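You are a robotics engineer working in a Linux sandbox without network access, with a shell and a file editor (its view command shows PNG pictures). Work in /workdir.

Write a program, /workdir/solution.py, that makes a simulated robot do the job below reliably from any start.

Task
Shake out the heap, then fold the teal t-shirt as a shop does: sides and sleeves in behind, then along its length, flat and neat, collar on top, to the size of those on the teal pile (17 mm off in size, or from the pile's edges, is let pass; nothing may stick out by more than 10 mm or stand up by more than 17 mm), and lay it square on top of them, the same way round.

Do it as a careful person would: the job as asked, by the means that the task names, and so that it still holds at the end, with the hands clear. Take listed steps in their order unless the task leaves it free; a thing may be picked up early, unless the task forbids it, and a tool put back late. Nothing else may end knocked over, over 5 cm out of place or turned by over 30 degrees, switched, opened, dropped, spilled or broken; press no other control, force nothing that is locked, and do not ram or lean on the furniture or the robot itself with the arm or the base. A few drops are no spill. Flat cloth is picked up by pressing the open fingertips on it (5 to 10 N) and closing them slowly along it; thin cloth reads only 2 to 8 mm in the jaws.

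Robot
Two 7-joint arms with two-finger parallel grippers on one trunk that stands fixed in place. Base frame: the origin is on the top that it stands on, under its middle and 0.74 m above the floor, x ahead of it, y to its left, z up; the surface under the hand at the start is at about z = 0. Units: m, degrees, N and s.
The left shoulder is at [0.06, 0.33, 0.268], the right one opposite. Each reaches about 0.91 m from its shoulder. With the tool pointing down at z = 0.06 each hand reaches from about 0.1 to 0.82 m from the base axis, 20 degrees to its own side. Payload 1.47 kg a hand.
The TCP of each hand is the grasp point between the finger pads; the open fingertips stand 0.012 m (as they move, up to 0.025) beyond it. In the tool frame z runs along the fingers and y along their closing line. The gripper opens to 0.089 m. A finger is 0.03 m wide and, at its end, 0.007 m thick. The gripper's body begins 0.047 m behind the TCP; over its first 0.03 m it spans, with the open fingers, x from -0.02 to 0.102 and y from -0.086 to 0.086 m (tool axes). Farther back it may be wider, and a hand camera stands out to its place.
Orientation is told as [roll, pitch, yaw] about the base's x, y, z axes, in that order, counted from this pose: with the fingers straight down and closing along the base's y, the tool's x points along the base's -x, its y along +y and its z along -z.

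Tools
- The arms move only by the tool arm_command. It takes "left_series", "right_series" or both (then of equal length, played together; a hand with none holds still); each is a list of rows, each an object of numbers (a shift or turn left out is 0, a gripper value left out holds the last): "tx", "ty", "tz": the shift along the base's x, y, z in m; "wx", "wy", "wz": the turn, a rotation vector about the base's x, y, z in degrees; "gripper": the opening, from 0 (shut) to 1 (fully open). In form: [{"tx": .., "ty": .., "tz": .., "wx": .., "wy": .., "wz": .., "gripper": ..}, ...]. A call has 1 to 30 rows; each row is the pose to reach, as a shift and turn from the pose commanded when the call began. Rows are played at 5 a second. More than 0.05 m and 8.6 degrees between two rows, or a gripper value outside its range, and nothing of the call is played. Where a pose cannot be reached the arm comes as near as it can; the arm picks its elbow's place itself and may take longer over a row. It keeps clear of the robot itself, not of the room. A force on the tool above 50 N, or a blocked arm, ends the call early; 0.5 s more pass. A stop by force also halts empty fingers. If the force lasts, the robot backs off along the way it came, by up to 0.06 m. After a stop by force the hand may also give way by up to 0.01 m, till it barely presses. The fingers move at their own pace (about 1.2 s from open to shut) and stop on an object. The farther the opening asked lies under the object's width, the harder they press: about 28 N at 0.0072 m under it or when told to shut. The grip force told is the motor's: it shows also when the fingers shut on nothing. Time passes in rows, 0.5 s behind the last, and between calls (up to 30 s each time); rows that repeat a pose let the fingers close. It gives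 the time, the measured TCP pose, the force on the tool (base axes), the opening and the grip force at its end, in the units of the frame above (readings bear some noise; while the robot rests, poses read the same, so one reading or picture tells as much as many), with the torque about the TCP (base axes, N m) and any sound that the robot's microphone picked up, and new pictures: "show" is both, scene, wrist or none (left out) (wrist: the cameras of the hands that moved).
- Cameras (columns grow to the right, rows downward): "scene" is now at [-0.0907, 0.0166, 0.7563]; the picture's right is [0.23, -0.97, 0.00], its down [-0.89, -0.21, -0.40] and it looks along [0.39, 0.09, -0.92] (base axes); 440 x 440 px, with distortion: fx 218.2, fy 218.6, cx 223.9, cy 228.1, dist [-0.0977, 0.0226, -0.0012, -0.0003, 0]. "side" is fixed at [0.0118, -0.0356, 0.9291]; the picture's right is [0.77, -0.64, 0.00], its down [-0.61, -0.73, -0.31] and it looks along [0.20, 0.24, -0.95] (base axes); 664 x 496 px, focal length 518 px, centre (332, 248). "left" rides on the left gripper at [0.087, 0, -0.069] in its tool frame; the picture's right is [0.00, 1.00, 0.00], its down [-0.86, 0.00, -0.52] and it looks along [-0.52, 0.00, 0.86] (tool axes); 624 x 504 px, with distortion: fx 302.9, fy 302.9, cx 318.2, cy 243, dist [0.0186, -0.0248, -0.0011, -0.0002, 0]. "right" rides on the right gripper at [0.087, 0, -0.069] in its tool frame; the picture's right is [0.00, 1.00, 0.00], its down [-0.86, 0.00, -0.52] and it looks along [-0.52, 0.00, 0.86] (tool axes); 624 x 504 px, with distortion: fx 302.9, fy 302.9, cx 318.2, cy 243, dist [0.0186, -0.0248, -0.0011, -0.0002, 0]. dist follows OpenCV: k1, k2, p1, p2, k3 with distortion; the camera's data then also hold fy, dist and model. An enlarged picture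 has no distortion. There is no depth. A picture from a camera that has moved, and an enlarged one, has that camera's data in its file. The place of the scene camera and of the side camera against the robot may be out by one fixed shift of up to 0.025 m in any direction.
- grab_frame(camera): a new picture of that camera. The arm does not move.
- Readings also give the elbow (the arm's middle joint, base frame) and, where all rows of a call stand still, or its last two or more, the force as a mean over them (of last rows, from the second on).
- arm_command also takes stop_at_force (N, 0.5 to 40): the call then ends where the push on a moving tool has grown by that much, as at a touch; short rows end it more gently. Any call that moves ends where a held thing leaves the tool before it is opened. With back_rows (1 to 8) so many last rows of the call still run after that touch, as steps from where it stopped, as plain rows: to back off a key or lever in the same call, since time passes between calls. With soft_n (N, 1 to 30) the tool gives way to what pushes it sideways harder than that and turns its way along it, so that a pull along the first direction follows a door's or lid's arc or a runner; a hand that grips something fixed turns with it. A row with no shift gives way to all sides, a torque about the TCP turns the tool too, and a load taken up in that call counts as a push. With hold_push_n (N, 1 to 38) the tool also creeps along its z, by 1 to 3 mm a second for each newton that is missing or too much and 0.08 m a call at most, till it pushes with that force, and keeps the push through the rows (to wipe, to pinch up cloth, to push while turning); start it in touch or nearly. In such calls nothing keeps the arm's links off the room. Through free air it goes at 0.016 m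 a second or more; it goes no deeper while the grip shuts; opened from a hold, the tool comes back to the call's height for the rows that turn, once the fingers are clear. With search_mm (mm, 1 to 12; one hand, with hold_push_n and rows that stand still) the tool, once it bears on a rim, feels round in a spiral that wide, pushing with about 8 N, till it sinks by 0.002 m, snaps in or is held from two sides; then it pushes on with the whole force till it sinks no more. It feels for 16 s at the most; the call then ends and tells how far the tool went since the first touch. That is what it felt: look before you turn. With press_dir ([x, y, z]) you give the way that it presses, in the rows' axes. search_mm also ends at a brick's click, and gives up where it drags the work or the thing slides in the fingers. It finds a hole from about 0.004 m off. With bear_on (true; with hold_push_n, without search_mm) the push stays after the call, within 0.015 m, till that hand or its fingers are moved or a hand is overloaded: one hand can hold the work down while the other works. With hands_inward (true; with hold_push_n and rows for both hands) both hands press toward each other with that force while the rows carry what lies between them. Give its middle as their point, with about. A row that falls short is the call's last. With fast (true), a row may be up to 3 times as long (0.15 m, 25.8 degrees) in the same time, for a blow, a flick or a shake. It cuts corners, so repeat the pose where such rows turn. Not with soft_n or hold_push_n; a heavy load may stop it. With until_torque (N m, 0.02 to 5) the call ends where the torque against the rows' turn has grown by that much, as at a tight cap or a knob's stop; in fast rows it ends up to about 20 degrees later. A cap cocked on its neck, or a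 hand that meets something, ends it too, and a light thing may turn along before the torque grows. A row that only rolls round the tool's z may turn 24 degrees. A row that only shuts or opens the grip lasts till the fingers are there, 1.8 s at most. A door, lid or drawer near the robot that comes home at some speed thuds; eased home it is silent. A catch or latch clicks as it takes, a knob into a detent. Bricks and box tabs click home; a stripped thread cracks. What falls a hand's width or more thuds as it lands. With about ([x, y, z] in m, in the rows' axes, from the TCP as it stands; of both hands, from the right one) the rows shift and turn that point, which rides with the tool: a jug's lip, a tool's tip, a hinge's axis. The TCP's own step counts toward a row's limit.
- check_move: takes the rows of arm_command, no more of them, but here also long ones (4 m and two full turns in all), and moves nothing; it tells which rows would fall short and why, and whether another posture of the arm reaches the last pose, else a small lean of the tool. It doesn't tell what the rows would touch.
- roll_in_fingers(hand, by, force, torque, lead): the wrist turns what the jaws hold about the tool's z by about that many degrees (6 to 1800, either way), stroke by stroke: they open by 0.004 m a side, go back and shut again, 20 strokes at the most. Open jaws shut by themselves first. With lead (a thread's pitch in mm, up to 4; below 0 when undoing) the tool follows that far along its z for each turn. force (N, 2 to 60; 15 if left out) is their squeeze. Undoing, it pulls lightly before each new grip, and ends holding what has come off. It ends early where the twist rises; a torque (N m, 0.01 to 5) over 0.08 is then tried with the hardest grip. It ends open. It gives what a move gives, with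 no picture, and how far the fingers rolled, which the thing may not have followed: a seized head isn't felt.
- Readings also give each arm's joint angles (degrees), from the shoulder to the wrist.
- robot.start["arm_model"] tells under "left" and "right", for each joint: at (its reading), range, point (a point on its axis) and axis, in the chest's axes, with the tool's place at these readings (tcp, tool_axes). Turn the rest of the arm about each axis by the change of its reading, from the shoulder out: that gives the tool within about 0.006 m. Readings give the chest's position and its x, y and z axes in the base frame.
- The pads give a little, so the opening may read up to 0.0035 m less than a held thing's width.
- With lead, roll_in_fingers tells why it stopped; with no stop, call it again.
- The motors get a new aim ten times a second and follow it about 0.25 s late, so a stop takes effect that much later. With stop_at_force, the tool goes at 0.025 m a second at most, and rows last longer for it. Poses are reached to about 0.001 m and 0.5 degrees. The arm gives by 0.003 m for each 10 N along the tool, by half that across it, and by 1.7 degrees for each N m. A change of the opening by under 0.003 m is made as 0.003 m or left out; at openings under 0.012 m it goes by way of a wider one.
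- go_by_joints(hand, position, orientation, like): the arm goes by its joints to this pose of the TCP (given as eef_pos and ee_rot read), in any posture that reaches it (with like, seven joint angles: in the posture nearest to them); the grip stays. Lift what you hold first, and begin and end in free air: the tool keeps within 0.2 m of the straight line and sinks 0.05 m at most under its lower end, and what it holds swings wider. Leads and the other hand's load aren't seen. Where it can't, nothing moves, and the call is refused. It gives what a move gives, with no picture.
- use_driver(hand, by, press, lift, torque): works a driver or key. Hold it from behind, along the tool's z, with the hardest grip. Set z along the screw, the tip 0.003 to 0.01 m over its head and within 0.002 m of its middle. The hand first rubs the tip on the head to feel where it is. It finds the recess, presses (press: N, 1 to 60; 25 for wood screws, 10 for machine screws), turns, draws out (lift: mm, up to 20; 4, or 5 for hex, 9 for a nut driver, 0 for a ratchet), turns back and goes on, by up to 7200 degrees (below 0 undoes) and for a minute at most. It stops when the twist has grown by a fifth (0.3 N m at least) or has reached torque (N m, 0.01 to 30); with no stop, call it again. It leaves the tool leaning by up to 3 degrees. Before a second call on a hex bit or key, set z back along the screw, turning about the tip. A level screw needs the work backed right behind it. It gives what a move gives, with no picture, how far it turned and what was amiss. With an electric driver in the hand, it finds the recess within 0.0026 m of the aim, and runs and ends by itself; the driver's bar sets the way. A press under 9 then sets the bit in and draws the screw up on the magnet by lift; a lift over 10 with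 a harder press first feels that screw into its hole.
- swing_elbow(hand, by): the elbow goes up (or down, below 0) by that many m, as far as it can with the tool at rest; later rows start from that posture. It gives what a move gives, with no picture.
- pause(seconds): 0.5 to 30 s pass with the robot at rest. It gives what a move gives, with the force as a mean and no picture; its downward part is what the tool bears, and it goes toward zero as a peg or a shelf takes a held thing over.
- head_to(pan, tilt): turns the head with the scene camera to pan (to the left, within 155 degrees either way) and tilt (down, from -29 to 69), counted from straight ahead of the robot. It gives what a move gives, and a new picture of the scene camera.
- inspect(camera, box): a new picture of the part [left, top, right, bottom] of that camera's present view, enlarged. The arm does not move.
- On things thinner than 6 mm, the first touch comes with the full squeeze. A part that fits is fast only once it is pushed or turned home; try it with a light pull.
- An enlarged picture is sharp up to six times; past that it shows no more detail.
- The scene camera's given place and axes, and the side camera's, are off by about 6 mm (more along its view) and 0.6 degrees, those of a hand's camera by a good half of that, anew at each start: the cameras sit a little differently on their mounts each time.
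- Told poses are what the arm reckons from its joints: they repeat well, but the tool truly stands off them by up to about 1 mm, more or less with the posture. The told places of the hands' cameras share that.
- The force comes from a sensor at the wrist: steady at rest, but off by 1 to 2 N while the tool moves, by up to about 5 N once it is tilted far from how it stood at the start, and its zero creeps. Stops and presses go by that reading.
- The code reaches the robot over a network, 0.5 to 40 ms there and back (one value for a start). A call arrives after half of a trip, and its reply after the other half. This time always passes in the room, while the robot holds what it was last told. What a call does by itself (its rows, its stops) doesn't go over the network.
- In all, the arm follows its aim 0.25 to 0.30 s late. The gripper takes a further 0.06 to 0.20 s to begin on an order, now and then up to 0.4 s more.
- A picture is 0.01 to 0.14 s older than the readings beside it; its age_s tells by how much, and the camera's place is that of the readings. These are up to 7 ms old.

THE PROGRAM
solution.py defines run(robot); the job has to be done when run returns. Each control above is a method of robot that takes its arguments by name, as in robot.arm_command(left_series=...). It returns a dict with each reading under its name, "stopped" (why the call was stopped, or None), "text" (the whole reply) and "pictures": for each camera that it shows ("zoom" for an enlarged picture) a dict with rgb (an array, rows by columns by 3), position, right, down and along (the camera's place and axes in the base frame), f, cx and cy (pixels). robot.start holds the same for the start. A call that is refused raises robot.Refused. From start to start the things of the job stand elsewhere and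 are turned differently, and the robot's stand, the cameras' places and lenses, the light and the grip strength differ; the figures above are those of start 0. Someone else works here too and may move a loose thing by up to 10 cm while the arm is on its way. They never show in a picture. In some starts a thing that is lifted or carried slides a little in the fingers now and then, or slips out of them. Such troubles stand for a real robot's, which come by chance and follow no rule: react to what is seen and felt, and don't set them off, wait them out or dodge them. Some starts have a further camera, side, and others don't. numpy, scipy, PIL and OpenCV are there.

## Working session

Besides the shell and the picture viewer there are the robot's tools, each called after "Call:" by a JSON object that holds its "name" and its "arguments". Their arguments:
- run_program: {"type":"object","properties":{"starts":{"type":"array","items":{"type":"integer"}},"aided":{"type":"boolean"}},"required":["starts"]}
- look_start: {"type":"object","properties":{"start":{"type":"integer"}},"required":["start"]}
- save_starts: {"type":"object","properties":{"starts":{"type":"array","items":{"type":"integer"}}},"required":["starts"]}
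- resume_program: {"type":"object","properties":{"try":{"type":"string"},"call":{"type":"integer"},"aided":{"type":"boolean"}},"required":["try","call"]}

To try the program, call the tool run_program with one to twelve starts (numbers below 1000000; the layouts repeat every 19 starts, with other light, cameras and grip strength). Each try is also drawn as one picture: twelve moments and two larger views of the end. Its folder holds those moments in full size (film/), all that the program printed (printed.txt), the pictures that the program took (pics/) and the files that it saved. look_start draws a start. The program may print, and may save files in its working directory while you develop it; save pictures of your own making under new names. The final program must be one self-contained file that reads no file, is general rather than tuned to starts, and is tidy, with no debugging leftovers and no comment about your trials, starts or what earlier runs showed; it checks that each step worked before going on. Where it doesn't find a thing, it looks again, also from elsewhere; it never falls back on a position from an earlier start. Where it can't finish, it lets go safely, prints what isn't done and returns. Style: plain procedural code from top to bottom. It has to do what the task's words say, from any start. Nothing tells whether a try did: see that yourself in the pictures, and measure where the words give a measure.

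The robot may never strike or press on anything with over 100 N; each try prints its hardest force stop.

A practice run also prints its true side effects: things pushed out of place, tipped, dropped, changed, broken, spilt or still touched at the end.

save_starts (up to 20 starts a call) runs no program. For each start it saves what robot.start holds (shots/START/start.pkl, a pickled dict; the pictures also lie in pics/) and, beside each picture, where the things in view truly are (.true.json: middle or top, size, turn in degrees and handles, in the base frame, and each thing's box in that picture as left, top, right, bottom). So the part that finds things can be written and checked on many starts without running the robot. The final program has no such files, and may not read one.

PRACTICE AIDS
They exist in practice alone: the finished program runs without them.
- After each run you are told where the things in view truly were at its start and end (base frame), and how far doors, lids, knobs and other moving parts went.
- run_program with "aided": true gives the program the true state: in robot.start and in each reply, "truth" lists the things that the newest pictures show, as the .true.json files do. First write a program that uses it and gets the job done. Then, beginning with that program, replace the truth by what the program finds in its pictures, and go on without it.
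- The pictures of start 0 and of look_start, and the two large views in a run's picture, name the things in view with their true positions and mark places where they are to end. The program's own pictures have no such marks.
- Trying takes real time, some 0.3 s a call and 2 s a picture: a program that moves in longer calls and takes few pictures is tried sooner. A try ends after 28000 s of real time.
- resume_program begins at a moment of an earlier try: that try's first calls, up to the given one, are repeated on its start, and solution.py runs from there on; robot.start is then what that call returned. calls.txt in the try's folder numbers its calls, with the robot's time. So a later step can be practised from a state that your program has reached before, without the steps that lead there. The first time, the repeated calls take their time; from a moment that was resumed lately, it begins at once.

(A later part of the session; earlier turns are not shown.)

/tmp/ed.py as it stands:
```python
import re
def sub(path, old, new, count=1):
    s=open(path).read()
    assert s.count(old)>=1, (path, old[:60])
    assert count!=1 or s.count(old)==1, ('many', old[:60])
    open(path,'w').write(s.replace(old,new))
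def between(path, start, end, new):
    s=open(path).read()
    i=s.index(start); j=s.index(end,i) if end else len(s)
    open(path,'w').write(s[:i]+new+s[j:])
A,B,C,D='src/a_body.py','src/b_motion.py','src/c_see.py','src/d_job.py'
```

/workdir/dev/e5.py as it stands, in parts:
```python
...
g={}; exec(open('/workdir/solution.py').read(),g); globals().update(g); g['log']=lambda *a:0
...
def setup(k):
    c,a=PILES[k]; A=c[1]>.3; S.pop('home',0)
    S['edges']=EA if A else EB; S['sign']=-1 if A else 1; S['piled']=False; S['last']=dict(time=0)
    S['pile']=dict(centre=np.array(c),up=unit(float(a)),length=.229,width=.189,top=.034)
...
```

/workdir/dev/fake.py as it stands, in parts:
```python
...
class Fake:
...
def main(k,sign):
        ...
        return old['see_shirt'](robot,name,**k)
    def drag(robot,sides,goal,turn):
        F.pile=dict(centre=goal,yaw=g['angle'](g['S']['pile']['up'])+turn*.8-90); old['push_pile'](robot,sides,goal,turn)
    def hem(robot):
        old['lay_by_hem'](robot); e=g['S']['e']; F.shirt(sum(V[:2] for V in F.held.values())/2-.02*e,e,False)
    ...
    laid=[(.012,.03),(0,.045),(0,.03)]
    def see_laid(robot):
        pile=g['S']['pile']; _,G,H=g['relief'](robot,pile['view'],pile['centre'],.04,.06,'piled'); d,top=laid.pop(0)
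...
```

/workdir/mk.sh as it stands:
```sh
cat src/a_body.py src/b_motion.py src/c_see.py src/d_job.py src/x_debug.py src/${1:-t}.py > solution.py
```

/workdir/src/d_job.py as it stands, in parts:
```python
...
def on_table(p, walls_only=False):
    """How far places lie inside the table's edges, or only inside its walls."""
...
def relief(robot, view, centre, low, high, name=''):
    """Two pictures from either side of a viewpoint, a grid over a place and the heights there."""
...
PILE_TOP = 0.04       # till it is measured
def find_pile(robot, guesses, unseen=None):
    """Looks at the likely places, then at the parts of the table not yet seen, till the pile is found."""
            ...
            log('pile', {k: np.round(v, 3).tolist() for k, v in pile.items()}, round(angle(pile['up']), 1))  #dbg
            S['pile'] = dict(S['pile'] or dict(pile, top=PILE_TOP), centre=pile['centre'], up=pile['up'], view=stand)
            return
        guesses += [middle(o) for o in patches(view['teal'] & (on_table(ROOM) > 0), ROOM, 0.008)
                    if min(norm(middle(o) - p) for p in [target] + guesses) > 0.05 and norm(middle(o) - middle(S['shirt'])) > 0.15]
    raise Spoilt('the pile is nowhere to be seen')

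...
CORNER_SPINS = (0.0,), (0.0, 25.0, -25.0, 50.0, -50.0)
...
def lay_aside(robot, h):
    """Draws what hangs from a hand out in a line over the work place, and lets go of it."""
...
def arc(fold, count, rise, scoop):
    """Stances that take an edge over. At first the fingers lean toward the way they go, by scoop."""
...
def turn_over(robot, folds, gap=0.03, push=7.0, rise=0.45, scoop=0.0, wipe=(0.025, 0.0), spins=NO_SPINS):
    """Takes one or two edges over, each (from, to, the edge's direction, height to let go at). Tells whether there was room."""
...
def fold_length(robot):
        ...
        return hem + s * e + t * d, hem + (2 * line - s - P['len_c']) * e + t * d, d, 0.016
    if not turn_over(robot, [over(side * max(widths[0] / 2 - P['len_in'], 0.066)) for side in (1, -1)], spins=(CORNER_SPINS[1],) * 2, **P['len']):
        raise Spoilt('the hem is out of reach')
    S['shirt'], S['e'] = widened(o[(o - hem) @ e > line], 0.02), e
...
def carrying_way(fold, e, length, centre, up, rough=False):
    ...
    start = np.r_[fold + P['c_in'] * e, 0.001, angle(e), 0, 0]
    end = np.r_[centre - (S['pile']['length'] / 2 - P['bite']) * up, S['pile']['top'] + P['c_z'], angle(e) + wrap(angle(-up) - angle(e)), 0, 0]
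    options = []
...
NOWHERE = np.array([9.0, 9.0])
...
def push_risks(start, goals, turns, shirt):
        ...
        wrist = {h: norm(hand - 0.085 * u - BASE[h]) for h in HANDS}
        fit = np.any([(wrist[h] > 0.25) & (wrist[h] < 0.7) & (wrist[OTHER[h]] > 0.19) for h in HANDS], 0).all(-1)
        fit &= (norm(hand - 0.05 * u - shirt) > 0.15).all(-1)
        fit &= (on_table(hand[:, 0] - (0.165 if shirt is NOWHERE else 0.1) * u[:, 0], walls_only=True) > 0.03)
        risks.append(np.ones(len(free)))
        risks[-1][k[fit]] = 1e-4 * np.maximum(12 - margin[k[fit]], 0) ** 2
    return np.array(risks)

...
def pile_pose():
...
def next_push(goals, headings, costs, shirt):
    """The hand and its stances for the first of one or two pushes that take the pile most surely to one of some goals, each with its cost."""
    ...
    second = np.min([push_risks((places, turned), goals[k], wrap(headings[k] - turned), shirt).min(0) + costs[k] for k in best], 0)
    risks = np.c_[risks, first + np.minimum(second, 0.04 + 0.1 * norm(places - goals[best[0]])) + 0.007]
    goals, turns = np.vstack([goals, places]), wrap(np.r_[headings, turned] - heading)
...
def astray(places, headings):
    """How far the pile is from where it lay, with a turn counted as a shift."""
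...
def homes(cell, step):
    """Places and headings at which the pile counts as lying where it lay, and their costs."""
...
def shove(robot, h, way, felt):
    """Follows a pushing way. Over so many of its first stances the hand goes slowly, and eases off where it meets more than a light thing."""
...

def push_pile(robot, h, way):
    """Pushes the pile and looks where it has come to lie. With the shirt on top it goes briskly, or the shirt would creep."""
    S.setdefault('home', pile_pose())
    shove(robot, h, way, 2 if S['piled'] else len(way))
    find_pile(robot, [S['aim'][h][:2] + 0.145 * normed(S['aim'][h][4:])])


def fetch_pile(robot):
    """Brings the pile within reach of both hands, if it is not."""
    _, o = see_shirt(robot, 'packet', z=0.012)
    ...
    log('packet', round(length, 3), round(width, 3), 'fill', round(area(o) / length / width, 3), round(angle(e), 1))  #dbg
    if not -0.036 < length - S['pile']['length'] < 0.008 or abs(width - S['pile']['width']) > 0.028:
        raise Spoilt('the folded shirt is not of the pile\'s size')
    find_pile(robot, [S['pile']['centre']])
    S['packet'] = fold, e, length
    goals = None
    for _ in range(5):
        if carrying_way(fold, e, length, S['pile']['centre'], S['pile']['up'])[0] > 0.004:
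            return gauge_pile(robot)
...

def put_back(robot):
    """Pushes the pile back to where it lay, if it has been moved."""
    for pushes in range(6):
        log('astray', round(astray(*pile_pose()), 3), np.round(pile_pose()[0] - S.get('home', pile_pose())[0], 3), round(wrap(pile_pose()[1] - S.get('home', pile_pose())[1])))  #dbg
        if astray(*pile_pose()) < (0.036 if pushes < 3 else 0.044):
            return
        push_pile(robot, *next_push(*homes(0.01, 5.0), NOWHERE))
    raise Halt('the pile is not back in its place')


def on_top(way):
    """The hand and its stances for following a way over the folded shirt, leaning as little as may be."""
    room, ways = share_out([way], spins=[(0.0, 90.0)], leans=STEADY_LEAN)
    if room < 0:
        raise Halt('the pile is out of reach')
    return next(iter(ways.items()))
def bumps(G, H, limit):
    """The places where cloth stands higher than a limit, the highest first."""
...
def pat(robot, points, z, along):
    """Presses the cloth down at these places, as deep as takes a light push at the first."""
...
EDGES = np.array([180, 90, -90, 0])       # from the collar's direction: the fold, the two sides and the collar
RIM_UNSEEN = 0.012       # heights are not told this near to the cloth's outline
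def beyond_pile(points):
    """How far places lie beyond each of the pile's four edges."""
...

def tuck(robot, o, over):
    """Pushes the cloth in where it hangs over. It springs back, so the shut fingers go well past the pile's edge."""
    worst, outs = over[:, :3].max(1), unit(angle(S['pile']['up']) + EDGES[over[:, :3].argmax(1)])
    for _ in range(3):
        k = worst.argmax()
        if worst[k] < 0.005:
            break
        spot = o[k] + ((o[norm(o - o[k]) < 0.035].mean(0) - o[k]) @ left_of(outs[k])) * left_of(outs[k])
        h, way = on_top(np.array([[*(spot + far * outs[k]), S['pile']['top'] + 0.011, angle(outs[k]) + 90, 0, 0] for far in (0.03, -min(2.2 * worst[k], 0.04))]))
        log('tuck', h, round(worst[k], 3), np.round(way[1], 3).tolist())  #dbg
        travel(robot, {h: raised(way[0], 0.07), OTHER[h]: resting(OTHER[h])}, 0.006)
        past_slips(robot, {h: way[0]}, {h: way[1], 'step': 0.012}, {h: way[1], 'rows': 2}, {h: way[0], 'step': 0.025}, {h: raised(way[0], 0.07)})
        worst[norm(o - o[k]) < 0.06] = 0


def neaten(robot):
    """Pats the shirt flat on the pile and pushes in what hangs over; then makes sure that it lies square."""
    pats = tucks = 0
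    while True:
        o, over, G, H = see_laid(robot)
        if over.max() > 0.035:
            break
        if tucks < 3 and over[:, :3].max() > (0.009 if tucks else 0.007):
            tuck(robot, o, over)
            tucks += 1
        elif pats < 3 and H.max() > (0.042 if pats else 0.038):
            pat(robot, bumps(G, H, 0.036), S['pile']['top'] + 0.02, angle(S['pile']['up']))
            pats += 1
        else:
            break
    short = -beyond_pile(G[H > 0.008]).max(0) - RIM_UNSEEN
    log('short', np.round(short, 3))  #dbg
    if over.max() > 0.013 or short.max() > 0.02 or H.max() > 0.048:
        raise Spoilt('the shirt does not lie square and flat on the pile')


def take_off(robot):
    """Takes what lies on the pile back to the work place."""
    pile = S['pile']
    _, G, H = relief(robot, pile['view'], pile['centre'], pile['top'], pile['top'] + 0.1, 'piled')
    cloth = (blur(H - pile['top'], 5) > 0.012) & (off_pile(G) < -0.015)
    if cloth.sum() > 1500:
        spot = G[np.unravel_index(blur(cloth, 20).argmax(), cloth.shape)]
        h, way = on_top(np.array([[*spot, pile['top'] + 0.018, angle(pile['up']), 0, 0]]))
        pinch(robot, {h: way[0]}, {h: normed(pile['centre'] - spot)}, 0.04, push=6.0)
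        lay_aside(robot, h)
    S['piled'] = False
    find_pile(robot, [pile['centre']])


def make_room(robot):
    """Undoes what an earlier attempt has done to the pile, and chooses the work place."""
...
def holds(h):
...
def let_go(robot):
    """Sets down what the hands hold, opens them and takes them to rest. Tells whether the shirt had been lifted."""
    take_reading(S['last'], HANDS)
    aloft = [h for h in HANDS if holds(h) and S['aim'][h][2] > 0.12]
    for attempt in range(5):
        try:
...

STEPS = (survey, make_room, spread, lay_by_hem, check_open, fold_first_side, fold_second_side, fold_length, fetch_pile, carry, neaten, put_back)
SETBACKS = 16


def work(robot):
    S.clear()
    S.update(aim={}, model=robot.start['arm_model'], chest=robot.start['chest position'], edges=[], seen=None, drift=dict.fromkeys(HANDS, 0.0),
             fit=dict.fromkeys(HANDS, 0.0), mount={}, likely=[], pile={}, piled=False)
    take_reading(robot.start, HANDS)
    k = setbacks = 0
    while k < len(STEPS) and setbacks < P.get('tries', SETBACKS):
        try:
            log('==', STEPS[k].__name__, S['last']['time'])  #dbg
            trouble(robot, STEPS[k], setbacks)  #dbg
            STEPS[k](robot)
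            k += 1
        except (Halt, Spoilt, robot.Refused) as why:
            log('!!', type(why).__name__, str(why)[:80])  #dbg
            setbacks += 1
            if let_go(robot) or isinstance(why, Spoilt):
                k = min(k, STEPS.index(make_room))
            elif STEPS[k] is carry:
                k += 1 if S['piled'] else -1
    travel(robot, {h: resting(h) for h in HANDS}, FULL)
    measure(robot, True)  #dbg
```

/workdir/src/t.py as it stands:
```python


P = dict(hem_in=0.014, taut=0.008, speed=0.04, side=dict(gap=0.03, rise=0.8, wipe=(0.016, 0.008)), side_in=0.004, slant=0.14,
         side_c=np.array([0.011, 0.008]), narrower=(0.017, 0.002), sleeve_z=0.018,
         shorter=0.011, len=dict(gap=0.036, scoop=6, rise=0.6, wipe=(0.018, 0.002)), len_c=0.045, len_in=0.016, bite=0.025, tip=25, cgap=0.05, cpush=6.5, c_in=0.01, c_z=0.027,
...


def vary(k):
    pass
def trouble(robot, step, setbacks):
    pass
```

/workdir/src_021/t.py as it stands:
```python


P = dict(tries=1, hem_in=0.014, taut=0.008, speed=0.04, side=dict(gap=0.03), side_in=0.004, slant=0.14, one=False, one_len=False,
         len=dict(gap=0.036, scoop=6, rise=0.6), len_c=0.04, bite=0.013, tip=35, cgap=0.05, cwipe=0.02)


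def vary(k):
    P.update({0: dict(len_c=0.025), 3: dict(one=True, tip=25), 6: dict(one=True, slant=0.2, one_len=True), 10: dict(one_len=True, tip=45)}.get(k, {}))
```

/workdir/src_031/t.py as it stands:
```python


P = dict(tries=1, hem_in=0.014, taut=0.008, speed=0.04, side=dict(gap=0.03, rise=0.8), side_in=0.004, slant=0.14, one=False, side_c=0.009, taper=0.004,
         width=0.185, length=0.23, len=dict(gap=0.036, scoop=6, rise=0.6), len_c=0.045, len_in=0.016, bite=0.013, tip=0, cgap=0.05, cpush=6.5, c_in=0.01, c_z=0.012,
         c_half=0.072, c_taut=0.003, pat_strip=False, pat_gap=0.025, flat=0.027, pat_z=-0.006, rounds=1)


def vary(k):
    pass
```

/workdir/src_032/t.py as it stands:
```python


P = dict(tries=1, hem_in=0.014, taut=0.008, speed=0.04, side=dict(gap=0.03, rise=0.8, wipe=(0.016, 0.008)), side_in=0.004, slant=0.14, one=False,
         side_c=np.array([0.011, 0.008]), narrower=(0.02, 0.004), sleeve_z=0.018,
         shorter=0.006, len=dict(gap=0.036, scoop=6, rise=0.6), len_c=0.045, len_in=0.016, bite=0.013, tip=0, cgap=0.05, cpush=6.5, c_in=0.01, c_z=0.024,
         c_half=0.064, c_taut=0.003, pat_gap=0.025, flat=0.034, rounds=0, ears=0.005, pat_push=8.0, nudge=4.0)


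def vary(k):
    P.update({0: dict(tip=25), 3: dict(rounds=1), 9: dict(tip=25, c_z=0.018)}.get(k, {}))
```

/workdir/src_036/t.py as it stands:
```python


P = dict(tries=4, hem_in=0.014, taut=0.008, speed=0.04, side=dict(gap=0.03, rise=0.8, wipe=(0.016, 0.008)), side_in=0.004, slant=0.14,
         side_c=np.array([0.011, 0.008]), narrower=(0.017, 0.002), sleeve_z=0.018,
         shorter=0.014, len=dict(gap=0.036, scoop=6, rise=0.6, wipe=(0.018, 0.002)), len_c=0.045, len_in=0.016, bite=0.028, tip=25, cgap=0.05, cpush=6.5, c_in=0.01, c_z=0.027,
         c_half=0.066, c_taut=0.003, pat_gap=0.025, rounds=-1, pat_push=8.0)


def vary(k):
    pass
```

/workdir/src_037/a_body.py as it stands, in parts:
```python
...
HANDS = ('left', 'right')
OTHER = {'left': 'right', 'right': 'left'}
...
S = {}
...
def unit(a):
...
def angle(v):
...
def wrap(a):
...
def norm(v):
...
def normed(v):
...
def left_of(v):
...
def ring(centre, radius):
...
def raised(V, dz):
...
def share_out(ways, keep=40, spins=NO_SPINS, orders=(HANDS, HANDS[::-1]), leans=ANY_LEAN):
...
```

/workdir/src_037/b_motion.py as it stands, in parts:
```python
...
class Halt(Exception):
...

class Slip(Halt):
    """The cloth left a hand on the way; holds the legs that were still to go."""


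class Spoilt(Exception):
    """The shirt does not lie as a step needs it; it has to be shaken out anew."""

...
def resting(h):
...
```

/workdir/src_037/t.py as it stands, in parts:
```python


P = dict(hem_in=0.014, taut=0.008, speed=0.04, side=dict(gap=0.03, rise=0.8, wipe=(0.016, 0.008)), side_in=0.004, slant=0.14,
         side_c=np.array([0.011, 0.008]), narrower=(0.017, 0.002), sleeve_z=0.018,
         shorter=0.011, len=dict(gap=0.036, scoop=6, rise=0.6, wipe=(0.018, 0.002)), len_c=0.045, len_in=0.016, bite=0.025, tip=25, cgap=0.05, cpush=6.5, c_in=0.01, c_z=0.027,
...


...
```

```bash
cd /workdir; cat > dev/e10.py <<'E'
exec(open('/workdir/dev/e5.py').read().split("if __name__")[0])
def tryit(c,e,spins):
    d=left_of(e); hem=c-.222*e
    folds=[(hem+t*d,hem+.365*e+t*d,d,.016) for t in (.07,-.07)]
    ways=[arc(f,5,.6,6) for f in folds]
    ways=[np.vstack([V,V[-1]+np.r_[.018*e,.002,0,0,0]]) for V in ways]
    room,W=share_out(ways,spins=spins)
    print(c,round(angle(e)),'%.3f'%room,{h[0]:(V[0,3:].round().tolist(),V[-1,4:].round().tolist()) for h,V in W.items()})
setup(0)
for c in ((.37,0),(.39,0),(.39,.02)):
    for sp in ((0.,),(0.,12.,-12.),(0.,25.,-25.,50.,-50.)): tryit(np.array(c),unit(180.),(sp,sp))
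setup(1)
for c,a in (((.45,.22),-10.),((.47,.26),-10.),((.47,.24),-30.)):
    for sp in ((0.,),(0.,12.,-12.),(0.,25.,-25.,50.,-50.)): tryit(np.array(c),unit(a),(sp,sp))
E
python3 dev/e10.py; grep -h 'work place' runs/036_*/log.txt | sort | uniq -c
```

```text
[0.37 0.  ] 180 0.010 {'r': ([-90.0, -6.0, 0.0], [0.0, 0.0]), 'l': ([90.0, -6.0, 0.0], [0.0, 0.0])}
[0.37 0.  ] 180 0.010 {'r': ([-90.0, -6.0, 0.0], [0.0, 0.0]), 'l': ([90.0, -6.0, 0.0], [0.0, 0.0])}
[0.37 0.  ] 180 0.024 {'r': ([-65.0, -6.0, 0.0], [4.0, -9.0]), 'l': ([65.0, -6.0, 0.0], [-4.0, -9.0])}
[0.39 0.  ] 180 0.016 {'r': ([-90.0, -6.0, 0.0], [0.0, 0.0]), 'l': ([90.0, -6.0, 0.0], [0.0, 0.0])}
[0.39 0.  ] 180 0.022 {'r': ([-78.0, -6.0, 0.0], [0.0, 0.0]), 'l': ([78.0, -6.0, 0.0], [0.0, 0.0])}
[0.39 0.  ] 180 0.025 {'r': ([-65.0, -2.0, -9.0], [4.0, -9.0]), 'l': ([65.0, -10.0, -9.0], [-4.0, -9.0])}
[0.39 0.02] 180 0.017 {'r': ([-90.0, -6.0, 0.0], [0.0, 10.0]), 'l': ([90.0, -6.0, 0.0], [0.0, 0.0])}
[0.39 0.02] 180 0.025 {'r': ([-78.0, -6.0, 0.0], [0.0, 0.0]), 'l': ([78.0, -6.0, 0.0], [0.0, 0.0])}
[0.39 0.02] 180 0.025 {'r': ([-65.0, -6.0, 0.0], [0.0, 0.0]), 'l': ([65.0, -6.0, 0.0], [0.0, 0.0])}
[0.45 0.22] -10 0.014 {'l': ([80.0, -1.0, -40.0], [-7.0, -39.0]), 'r': ([80.0, 6.0, -1.0], [0.0, 0.0])}
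[0.45 0.22] -10 0.025 {'l': ([68.0, -9.0, -38.0], [-11.0, -28.0]), 'r': ([80.0, 6.0, -1.0], [2.0, 10.0])}
[0.45 0.22] -10 0.025 {'l': ([55.0, -17.0, -34.0], [-17.0, -25.0]), 'r': ([80.0, 6.0, -1.0], [2.0, 10.0])}
[0.47 0.26] -10 0.024 {'l': ([80.0, -1.0, -40.0], [-7.0, -39.0]), 'r': ([80.0, 8.0, 9.0], [3.0, 20.0])}
[0.47 0.26] -10 0.024 {'l': ([80.0, -1.0, -40.0], [-3.0, -20.0]), 'r': ([80.0, 6.0, -1.0], [3.0, 20.0])}
[0.47 0.26] -10 0.024 {'l': ([80.0, -1.0, -40.0], [-3.0, -20.0]), 'r': ([80.0, 6.0, -1.0], [3.0, 20.0])}
[0.47 0.24] -30 0.015 {'l': ([60.0, -5.0, -20.0], [-10.0, -17.0]), 'r': ([60.0, 20.0, 23.0], [10.0, 17.0])}
[0.47 0.24] -30 0.017 {'l': ([60.0, -5.0, -20.0], [-10.0, -17.0]), 'r': ([72.0, 11.0, 16.0], [6.0, 19.0])}
[0.47 0.24] -30 0.025 {'l': ([60.0, -5.0, -20.0], [-10.0, -17.0]), 'r': ([85.0, 7.0, 17.0], [2.0, 20.0])}
      3 work place [0.37 0.  ] -180 -0.097
      3 work place [0.39 0.  ] -180 -0.096
      1 work place [0.45 0.22] -10 -0.12
      1 work place [0.45 0.24] -20 -0.126
      2 work place [0.46 0.24] -20 -0.129
```

```bash
cd /workdir; python3 - <<'E'
exec(open('/tmp/ed.py').read())
sub(D,'''    if not turn_over(robot, [over(side * max(widths[0] / 2 - P['len_in'], 0.066)) for side in (1, -1)], spins=(CORNER_SPINS[1],) * 2, **P['len']):
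''','''    folds = [over(side * max(widths[0] / 2 - P['len_in'], 0.066)) for side in (1, -1)]
    if not any(turn_over(robot, folds, spins=(spins, spins), **P['len']) for spins in ((0.0, 12.0, -12.0), CORNER_SPINS[1])):
''')
sub(D,'''        fit = np.any([(wrist[h] > 0.25) & (wrist[h] < 0.7) & (wrist[OTHER[h]] > 0.19) for h in HANDS], 0).all(-1)
        fit &= (norm(hand - 0.05 * u - shirt) > 0.15).all(-1)
        fit &= (on_table(hand[:, 0] - (0.165 if shirt is NOWHERE else 0.1) * u[:, 0], walls_only=True) > 0.03)
        risks.append(np.ones(len(free)))
        risks[-1][k[fit]] = 1e-4 * np.maximum(12 - margin[k[fit]], 0) ** 2
''','''        room = np.max([np.min([wrist[h] - 0.25, 0.7 - wrist[h], wrist[OTHER[h]] - 0.19, norm(hand - 0.05 * u - shirt) - 0.15], (0, 2)) for h in HANDS], 0)
        room = np.minimum(room, on_table(hand[:, 0] - (0.165 if shirt is NOWHERE else 0.1) * u[:, 0], walls_only=True) - 0.025)
        risks.append(np.ones(len(free)))
        risks[-1][k] = np.where(room > 0, 1e-4 * np.maximum(12 - margin[k], 0) ** 2 + 0.4 * np.maximum(0.015 - room, 0), 1.0)
''')
sub(D,"end = np.r_[centre - (S['pile']['length'] / 2 - P['bite']) * up,","end = np.r_[centre - ((S['pile']['length'] + length) / 4 - P['bite']) * up,")
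sub(D,"if not -0.036 < length - S['pile']['length'] < 0.008 or abs(width - S['pile']['width']) > 0.028:","if not -0.026 < length - S['pile']['length'] < 0.016 or not -0.026 < width - S['pile']['width'] < 0.022:")
between(D,'def tuck(','def take_off','''def tuck(robot, o, over):
    """Pushes the cloth in where it hangs over. It springs back, so the shut fingers go well past the pile's edge."""
    worst, outs = over.max(1), unit(angle(S['pile']['up']) + EDGES[over.argmax(1)])
    for _ in range(3):
        k = worst.argmax()
        if worst[k] < 0.007:
            break
        spot = o[k] + ((o[norm(o - o[k]) < 0.035].mean(0) - o[k]) @ left_of(outs[k])) * left_of(outs[k])
        h, way = on_top(np.array([[*(spot + far * outs[k]), S['pile']['top'] + 0.016, angle(outs[k]) + 90, 0, 0] for far in (0.03, -min(2.0 * worst[k], 0.035))]))
        log('tuck', h, round(worst[k], 3), np.round(way[1], 3).tolist())  #dbg
        travel(robot, {h: raised(way[0], 0.07), OTHER[h]: resting(OTHER[h])}, 0.006)
        past_slips(robot, {h: way[0]}, {h: way[1], 'step': 0.012}, {h: way[1], 'rows': 2}, {h: way[0], 'step': 0.025}, {h: raised(way[0], 0.07)})
        worst[norm(o - o[k]) < 0.06] = 0


def neaten(robot):
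    """Pushes in what hangs over the pile, except for the collar, and pats the shirt flat; then makes sure that it lies square."""
    pats = tucks = 0
    o, over, G, H = see_laid(robot)
    loose = (over.max(0) > 0.006) & (EDGES != 0)
    while over.max() < 0.035:
        if tucks < 2 and (over * loose).max() > 0.009:
            tuck(robot, o, over * loose)
            tucks += 1
        elif pats < 3 and H.max() > (0.042 if pats else 0.038):
            pat(robot, bumps(G, H, 0.036), S['pile']['top'] + 0.02, angle(S['pile']['up']))
            pats += 1
        else:
            break
        o, over, G, H = see_laid(robot)
    short = -beyond_pile(G[H > 0.008]).max(0) - RIM_UNSEEN
    log('short', np.round(short, 3))  #dbg
    if over.max() > 0.016 or short.max() > 0.019 or H.max() > 0.048:
        raise Spoilt('the shirt does not lie square and flat on the pile')


''')
T='/workdir/src/t.py'
sub(T,'narrower=(0.017, 0.002)','narrower=(0.015, 0.007)'); sub(T,'shorter=0.011','shorter=0.004'); sub(T,'bite=0.025','bite=0.018')
F='/workdir/dev/fake.py'
between(F,'    def drag(','    def hem(','''    def drag(robot,h,way):
        F.pile=dict(centre=g['S']['plan'][0],yaw=g['S']['plan'][1]-93); old['push_pile'](robot,h,way)
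''')
E
sh mk.sh; (timeout 560 python3 dev/e5.py 0 3 5 6 18 11 2>&1 | cut -c1-200 > /tmp/o1 &  timeout 280 python3 dev/fake.py 0 -1 2>&1 | cut -c1-170 > /tmp/o2; wait); cat /tmp/o1;  grep -e '!!' -e '^push' -e Error -e ROOM -e calls -e '^packet' -e astray -e tuck /tmp/o2
```

```text
0 [0.129 0.545] -15
    push left room 0.008 risk 0.0227  [0.429 0.295] -15 fingers [-0.083  0.063] [-45.   9.]
    push left room 0.009 risk 0.0074  [0.139 0.545] -5 fingers [ 0.096 -0.054] [155.  21.]
    carry 0.025 62 astray 0.018 3.0s 1.3s
3 [0.089 0.508] -5
    push left room 0.009 risk 0.0259  [0.464 0.258] -45 fingers [-0.096  0.054] [-25.   6.]
    push left room 0.008 risk 0.0027  [0.089 0.508] -5 fingers [0.114 0.   ] [-180.   11.]
    carry 0.014 51 astray 0.000 2.6s 1.0s
5 [0.044 0.517] 0
    push left room 0.012 risk 0.0293  [0.469 0.267] -45 fingers [-0.096  0.054] [-25.   6.]
    push left room 0.004 risk 0.0041  [0.044 0.517] 0 fingers [0.114 0.   ] [-180.   12.]
    carry 0.014 43 astray 0.000 2.6s 1.0s
6 [0.094 0.557] -8
    push left room 0.008 risk 0.0229  [0.444 0.307] -15 fingers [-0.083  0.063] [-45.   9.]
    push left room 0.012 risk 0.0076 via [0.474 0.367] -45 fingers [-0.028 -0.094] [90. 13.]
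    push left room 0.028 risk 0.0025  [0.094 0.557] -8 fingers [0.114 0.   ] [-180.   17.]
    carry 0.025 69 astray 0.000 3.9s 1.7s
18 [0.119 0.527] -28
    push left room 0.012 risk 0.028 via [0.059 0.557] -13 fingers [0.114 0.028] [-180.   14.]
    push left room 0.008 risk 0.0235  [0.469 0.202] -45 fingers [-0.096  0.054] [-25.   8.]
    push left room 0.011 risk 0.0049  [0.119 0.527] -23 fingers [0.114 0.   ] [-180.   11.]
    carry 0.019 60 astray 0.007 3.1s 1.0s
11 [0.098 0.528] -27
    push left room 0.007 risk 0.0274  [0.473 0.228] -60 fingers [-0.114  0.028] [-0.  7.]
    push left room 0.008 risk 0.0031  [0.098 0.528] -27 fingers [0.114 0.028] [-180.   15.]
    carry 0.014 57 astray 0.000 2.5s 0.9s
astray 0.0 [0. 0.] 0
packet 0.242 0.181 fill 0.945 -179.5
push left room 0.007 risk 0.0259  [0.47  0.242] -30 fingers [-0.084  0.06 ] [-45.   7.] 163.1
tuck left 0.012 [0.509, 0.315, 0.052, -31.393, 0.0, 0.0]
tuck left 0.012 [0.614, 0.25, 0.052, 148.607, 17.072, -10.418]
tuck left 0.012 [0.527, 0.11, 0.052, -31.393, 0.0, 0.0]
astray 0.447 [ 0.351 -0.276] -23
push left room 0.062 risk 0.0075 via [0.44  0.302] -46 fingers [ 0.084 -0.061] [135.  18.] 263.4
astray 0.392 [ 0.321 -0.216] -40
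push left room 0.023 risk 0.0023  [0.12  0.517] -9 fingers [0.116 0.   ] [-180.   15.] 278.5
astray 0.01 [0.004 0.008] -2
 calls 135 cpu 15.671958517999999
```

```bash
cd /workdir; python3 - <<'E'
exec(open('/tmp/ed.py').read())
sub(D,'norm(places - goals[best[0]])) + 0.007]','norm(places - goals[best[0]])) + 0.012]')
between(D,'def push_pile','def fetch_pile','''def push_pile(robot, h, way):
    """Pushes the pile. With the shirt on top it goes briskly, or the shirt would creep."""
    S.setdefault('home', pile_pose())
    S['pushed'] = True
    shove(robot, h, way, 2 if S['piled'] else len(way))
    S['pile']['centre'] = S['aim'][h][:2] + 0.145 * normed(S['aim'][h][4:])


''')
sub(D,'''    find_pile(robot, [S['pile']['centre']])
    S['packet'] = fold, e, length
    goals = None
    for _ in range(5):
''','''    S['packet'], goals = (fold, e, length), None
    for _ in range(6):
        find_pile(robot, [S['pile']['centre']])
''')
between(D,'def put_back','def on_top','''def put_back(robot):
    """Pushes the pile back to where it lay, if it has been moved."""
    for pushes in range(6):
        if S['pushed']:
            size = find_pile(robot, [S['pile']['centre']])
            if S['piled'] and max(size[key] - S['pile'][key] for key in ('length', 'width')) > 0.025:
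                raise Spoilt('the shirt has slid on the pile')
        log('astray', round(astray(*pile_pose()), 3), np.round(pile_pose()[0] - S.get('home', pile_pose())[0], 3), round(wrap(pile_pose()[1] - S.get('home', pile_pose())[1])))  #dbg
        if astray(*pile_pose()) < (0.036 if pushes < 3 else 0.044):
            return
        push_pile(robot, *next_push(*homes(0.01, 5.0), NOWHERE))
    raise Halt('the pile is not back in its place')


''')
sub(D,'''            S['pile'] = dict(S['pile'] or dict(pile, top=PILE_TOP), centre=pile['centre'], up=pile['up'], view=stand)
            return
''','''            S['pile'] = dict(S['pile'] or dict(pile, top=PILE_TOP), centre=pile['centre'], up=pile['up'], view=stand)
            S['pushed'] = False
            return pile
''')
sub(D,"raise Spoilt('the pile is nowhere to be seen')","raise Halt('the pile is nowhere to be seen')")
between(D,'def take_off','def make_room','''def take_off(robot):
    """Takes what lies on the pile back to the work place."""
    pile = S['pile']
    pics, G, H = relief(robot, viewpoint(ring(pile['centre'], 0.16), 0.4, sway=0.035), pile['centre'], 0.0, pile['top'] + 0.1, 'piled')
    cloth = (blur(H - pile['top'], 5) > 0.012) & ~grown(~filled(teal_on_pile(pics, G), G), 41)
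    if cloth.sum() > 1500:
        spot = G[np.unravel_index(blur(cloth, 20).argmax(), cloth.shape)]
        h, way = on_top(np.array([[*spot, pile['top'] + 0.018, angle(pile['up']), 0, 0]]))
        pinch(robot, {h: way[0]}, {h: normed(pile['centre'] - spot)}, 0.04, push=6.0)
        lay_aside(robot, h)
    S['piled'], S['pushed'] = False, True


''')
between(D,'def see_laid','def tuck(','''def teal_on_pile(pics, G):
    """The outline of the pile and what lies on it."""
    found = patches(opened(np.all([sample(pic, tealness(pic), G, S['pile']['top'] + 0.02) > 0.06 for pic in pics], 0), 5), G)
    if not found:
        raise Spoilt('the pile is not where it lay')
    return found[0]


def see_laid(robot):
    """The outline of the shirt on the pile, how far each of its points lies beyond the pile's four edges, and its heights over the pile."""
    pile = S['pile']
    pics, G, H = relief(robot, pile['view'], pile['centre'], pile['top'], pile['top'] + 0.07, 'piled')
    o = teal_on_pile(pics, G)
    H = blur(H - pile['top'], 5) * ~grown(~filled(o, G), 25)
    outline(pics[0], G, H)  #dbg
    if np.sum(H > 0.016) < 15000:
        raise Spoilt('the shirt does not lie on the pile')
    log('laid: over', np.round(beyond_pile(o).max(0), 3), 'top', round(H.max(), 3), S['last']['time'])  #dbg
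    measure(robot)  #dbg
    return o, beyond_pile(o), G, H


''')
t=open(D).read()
t=t[:t.index('STEPS = (survey')]+'''STEPS = (survey, make_room, spread, lay_by_hem, check_open, fold_first_side, fold_second_side, fold_length, fetch_pile, carry, neaten, put_back)
SETBACKS = 16


def work(robot):
    S.clear()
    S.update(aim={}, model=robot.start['arm_model'], chest=robot.start['chest position'], edges=[], seen=None, drift=dict.fromkeys(HANDS, 0.0),
             fit=dict.fromkeys(HANDS, 0.0), mount={}, likely=[], pile={}, piled=False, pushed=False)
    take_reading(robot.start, HANDS)
    halts, unreadable = (Halt, robot.Refused), (ValueError, IndexError, cv2.error)
    k, failed = 0, []
    while k < len(STEPS) and len(failed) < P.get('tries', SETBACKS) and failed[-3:] != [put_back] * 3:
        try:
            log('==', STEPS[k].__name__, S['last']['time'])  #dbg
            trouble(robot, STEPS[k], len(failed))  #dbg
            STEPS[k](robot)
            k += 1
        except (Spoilt, *halts, *unreadable) as why:
            log('!!', type(why).__name__, str(why)[:80], traceback.format_exc() * isinstance(why, unreadable))  #dbg
            print(f'{STEPS[k].__name__}: {why}')
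            failed.append(STEPS[k])
            stuck = failed[-3:] == [STEPS[k]] * 3 and STEPS[k] is not put_back
            if let_go(robot) or stuck or not isinstance(why, halts):
                k = min(k, STEPS.index(make_room))
            elif STEPS[k] is carry:
                k += 1 if S['piled'] else -1
    if k < len(STEPS):
        print('Not done:', ', '.join(step.__name__.replace('_', ' ') for step in STEPS[k:]))
        try:
            if 'home' in S and STEPS[k] is not put_back:
                put_back(robot)
        except (Spoilt, *halts, *unreadable):
            print('The pile is not back in its place.')
    let_go(robot)
    measure(robot, True)  #dbg
'''
open(D,'w').write(t)
sub(A if False else B,'''class Slip(Halt):
    """The cloth left a hand on the way; holds the legs that were still to go."""
''','''class Slip(Halt):
    """The cloth left a hand on the way; holds the legs that were still to go."""

    def __str__(self):
        return 'the cloth left a hand'
''') if 'class Slip' in open(B).read() else print('not in B')
sub(D,'''    aloft = [h for h in HANDS if holds(h) and S['aim'][h][2] > 0.12]
    for attempt in range(5):''','''    aloft = [h for h in HANDS if holds(h) and S['aim'][h][2] > 0.12]
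    for attempt in range(5):''')
F='/workdir/dev/e5.py'
sub(F,"S['piled']=False;","S['piled']=S['pushed']=False;")
E
sh mk.sh; (timeout 280 python3 dev/fake.py 1 1 2>&1 | cut -c1-170 > /tmp/o1 &  timeout 280 python3 dev/fake.py 0 -1 2>&1 | cut -c1-170 > /tmp/o2; wait); grep -e '!!' -e '^push' -e Error -e ROOM -e calls -e '^packet' -e astray -e '^end' /tmp/o1 /tmp/o2
```

```text
/tmp/o1:astray 0.0 [0. 0.] 0
/tmp/o1:      ROOM [0.025 0.027 0.002] 20.9 ['work', 'lay', 'spread', 'hold_up', 'glide']
/tmp/o1:packet 0.245 0.183 fill 0.942 -20.1
/tmp/o1:astray 0.0 [0. 0.] 0
/tmp/o1:end t 226.7 | l [0.377, 0.513, 0.225] F0.0 gap 0.089 q[-6, -25, -21, 141, -11, 57, 9] | r [0.425, -0.349, 0.225] F0.0 gap 0.089 q[5, -23, -7, 141, -3, 56, 3]
/tmp/o1: calls 103 cpu 8.767227398000001
/tmp/o2:astray 0.0 [0. 0.] 0
/tmp/o2:packet 0.242 0.181 fill 0.945 -179.5
/tmp/o2:push left room 0.007 risk 0.0259  [0.47  0.242] -30 fingers [-0.084  0.06 ] [-45.   7.] 163.1
/tmp/o2:astray 0.447 [ 0.351 -0.276] -23
/tmp/o2:push left room 0.007 risk 0.0079  [0.13  0.517] 1 fingers [ 0.097 -0.052] [155.  13.] 263.6
/tmp/o2:astray 0.021 [0.016 0.007] 7
/tmp/o2:end t 279.9 | l [0.377, 0.513, 0.225] F0.0 gap 0.089 q[-23, -23, -6, 141, -3, 56, 2] | r [0.425, -0.349, 0.225] F0.0 gap 0.089 q[9, -24, -11, 141, -5, 57, 4]
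/tmp/o2: calls 129 cpu 12.282374596
```

```bash
cd /workdir && ls && wc -l src/*.py solution.py && cat src/t.py
```

```text
__pycache__
dev
mk.sh
pics
runs
shots
solution.py
src
src_021
src_031
src_032
src_036
src_037
start0
   207 src/a_body.py
   362 src/b_motion.py
   235 src/c_see.py
  1083 src/d_job.py
    12 src/t.py
    38 src/t_back.py
    60 src/t_flap.py
    38 src/t_ik.py
    63 src/t_push.py
    36 src/t_push2.py
   108 src/x_debug.py
   229 src/x_first.py
    65 src/x_see.py
  2007 solution.py
  4543 total


P = dict(hem_in=0.014, taut=0.008, speed=0.04, side=dict(gap=0.03, rise=0.8, wipe=(0.016, 0.008)), side_in=0.004, slant=0.14,
         side_c=np.array([0.011, 0.008]), narrower=(0.015, 0.007), sleeve_z=0.018,
         shorter=0.004, len=dict(gap=0.036, scoop=6, rise=0.6, wipe=(0.018, 0.002)), len_c=0.045, len_in=0.016, bite=0.018, tip=25, cgap=0.05, cpush=6.5, c_in=0.01, c_z=0.027,
         c_half=0.066, c_taut=0.003, pat_gap=0.025, tries=4, rounds=-1, pat_push=8.0)


def vary(k):
    pass
def trouble(robot, step, setbacks):
    pass
```

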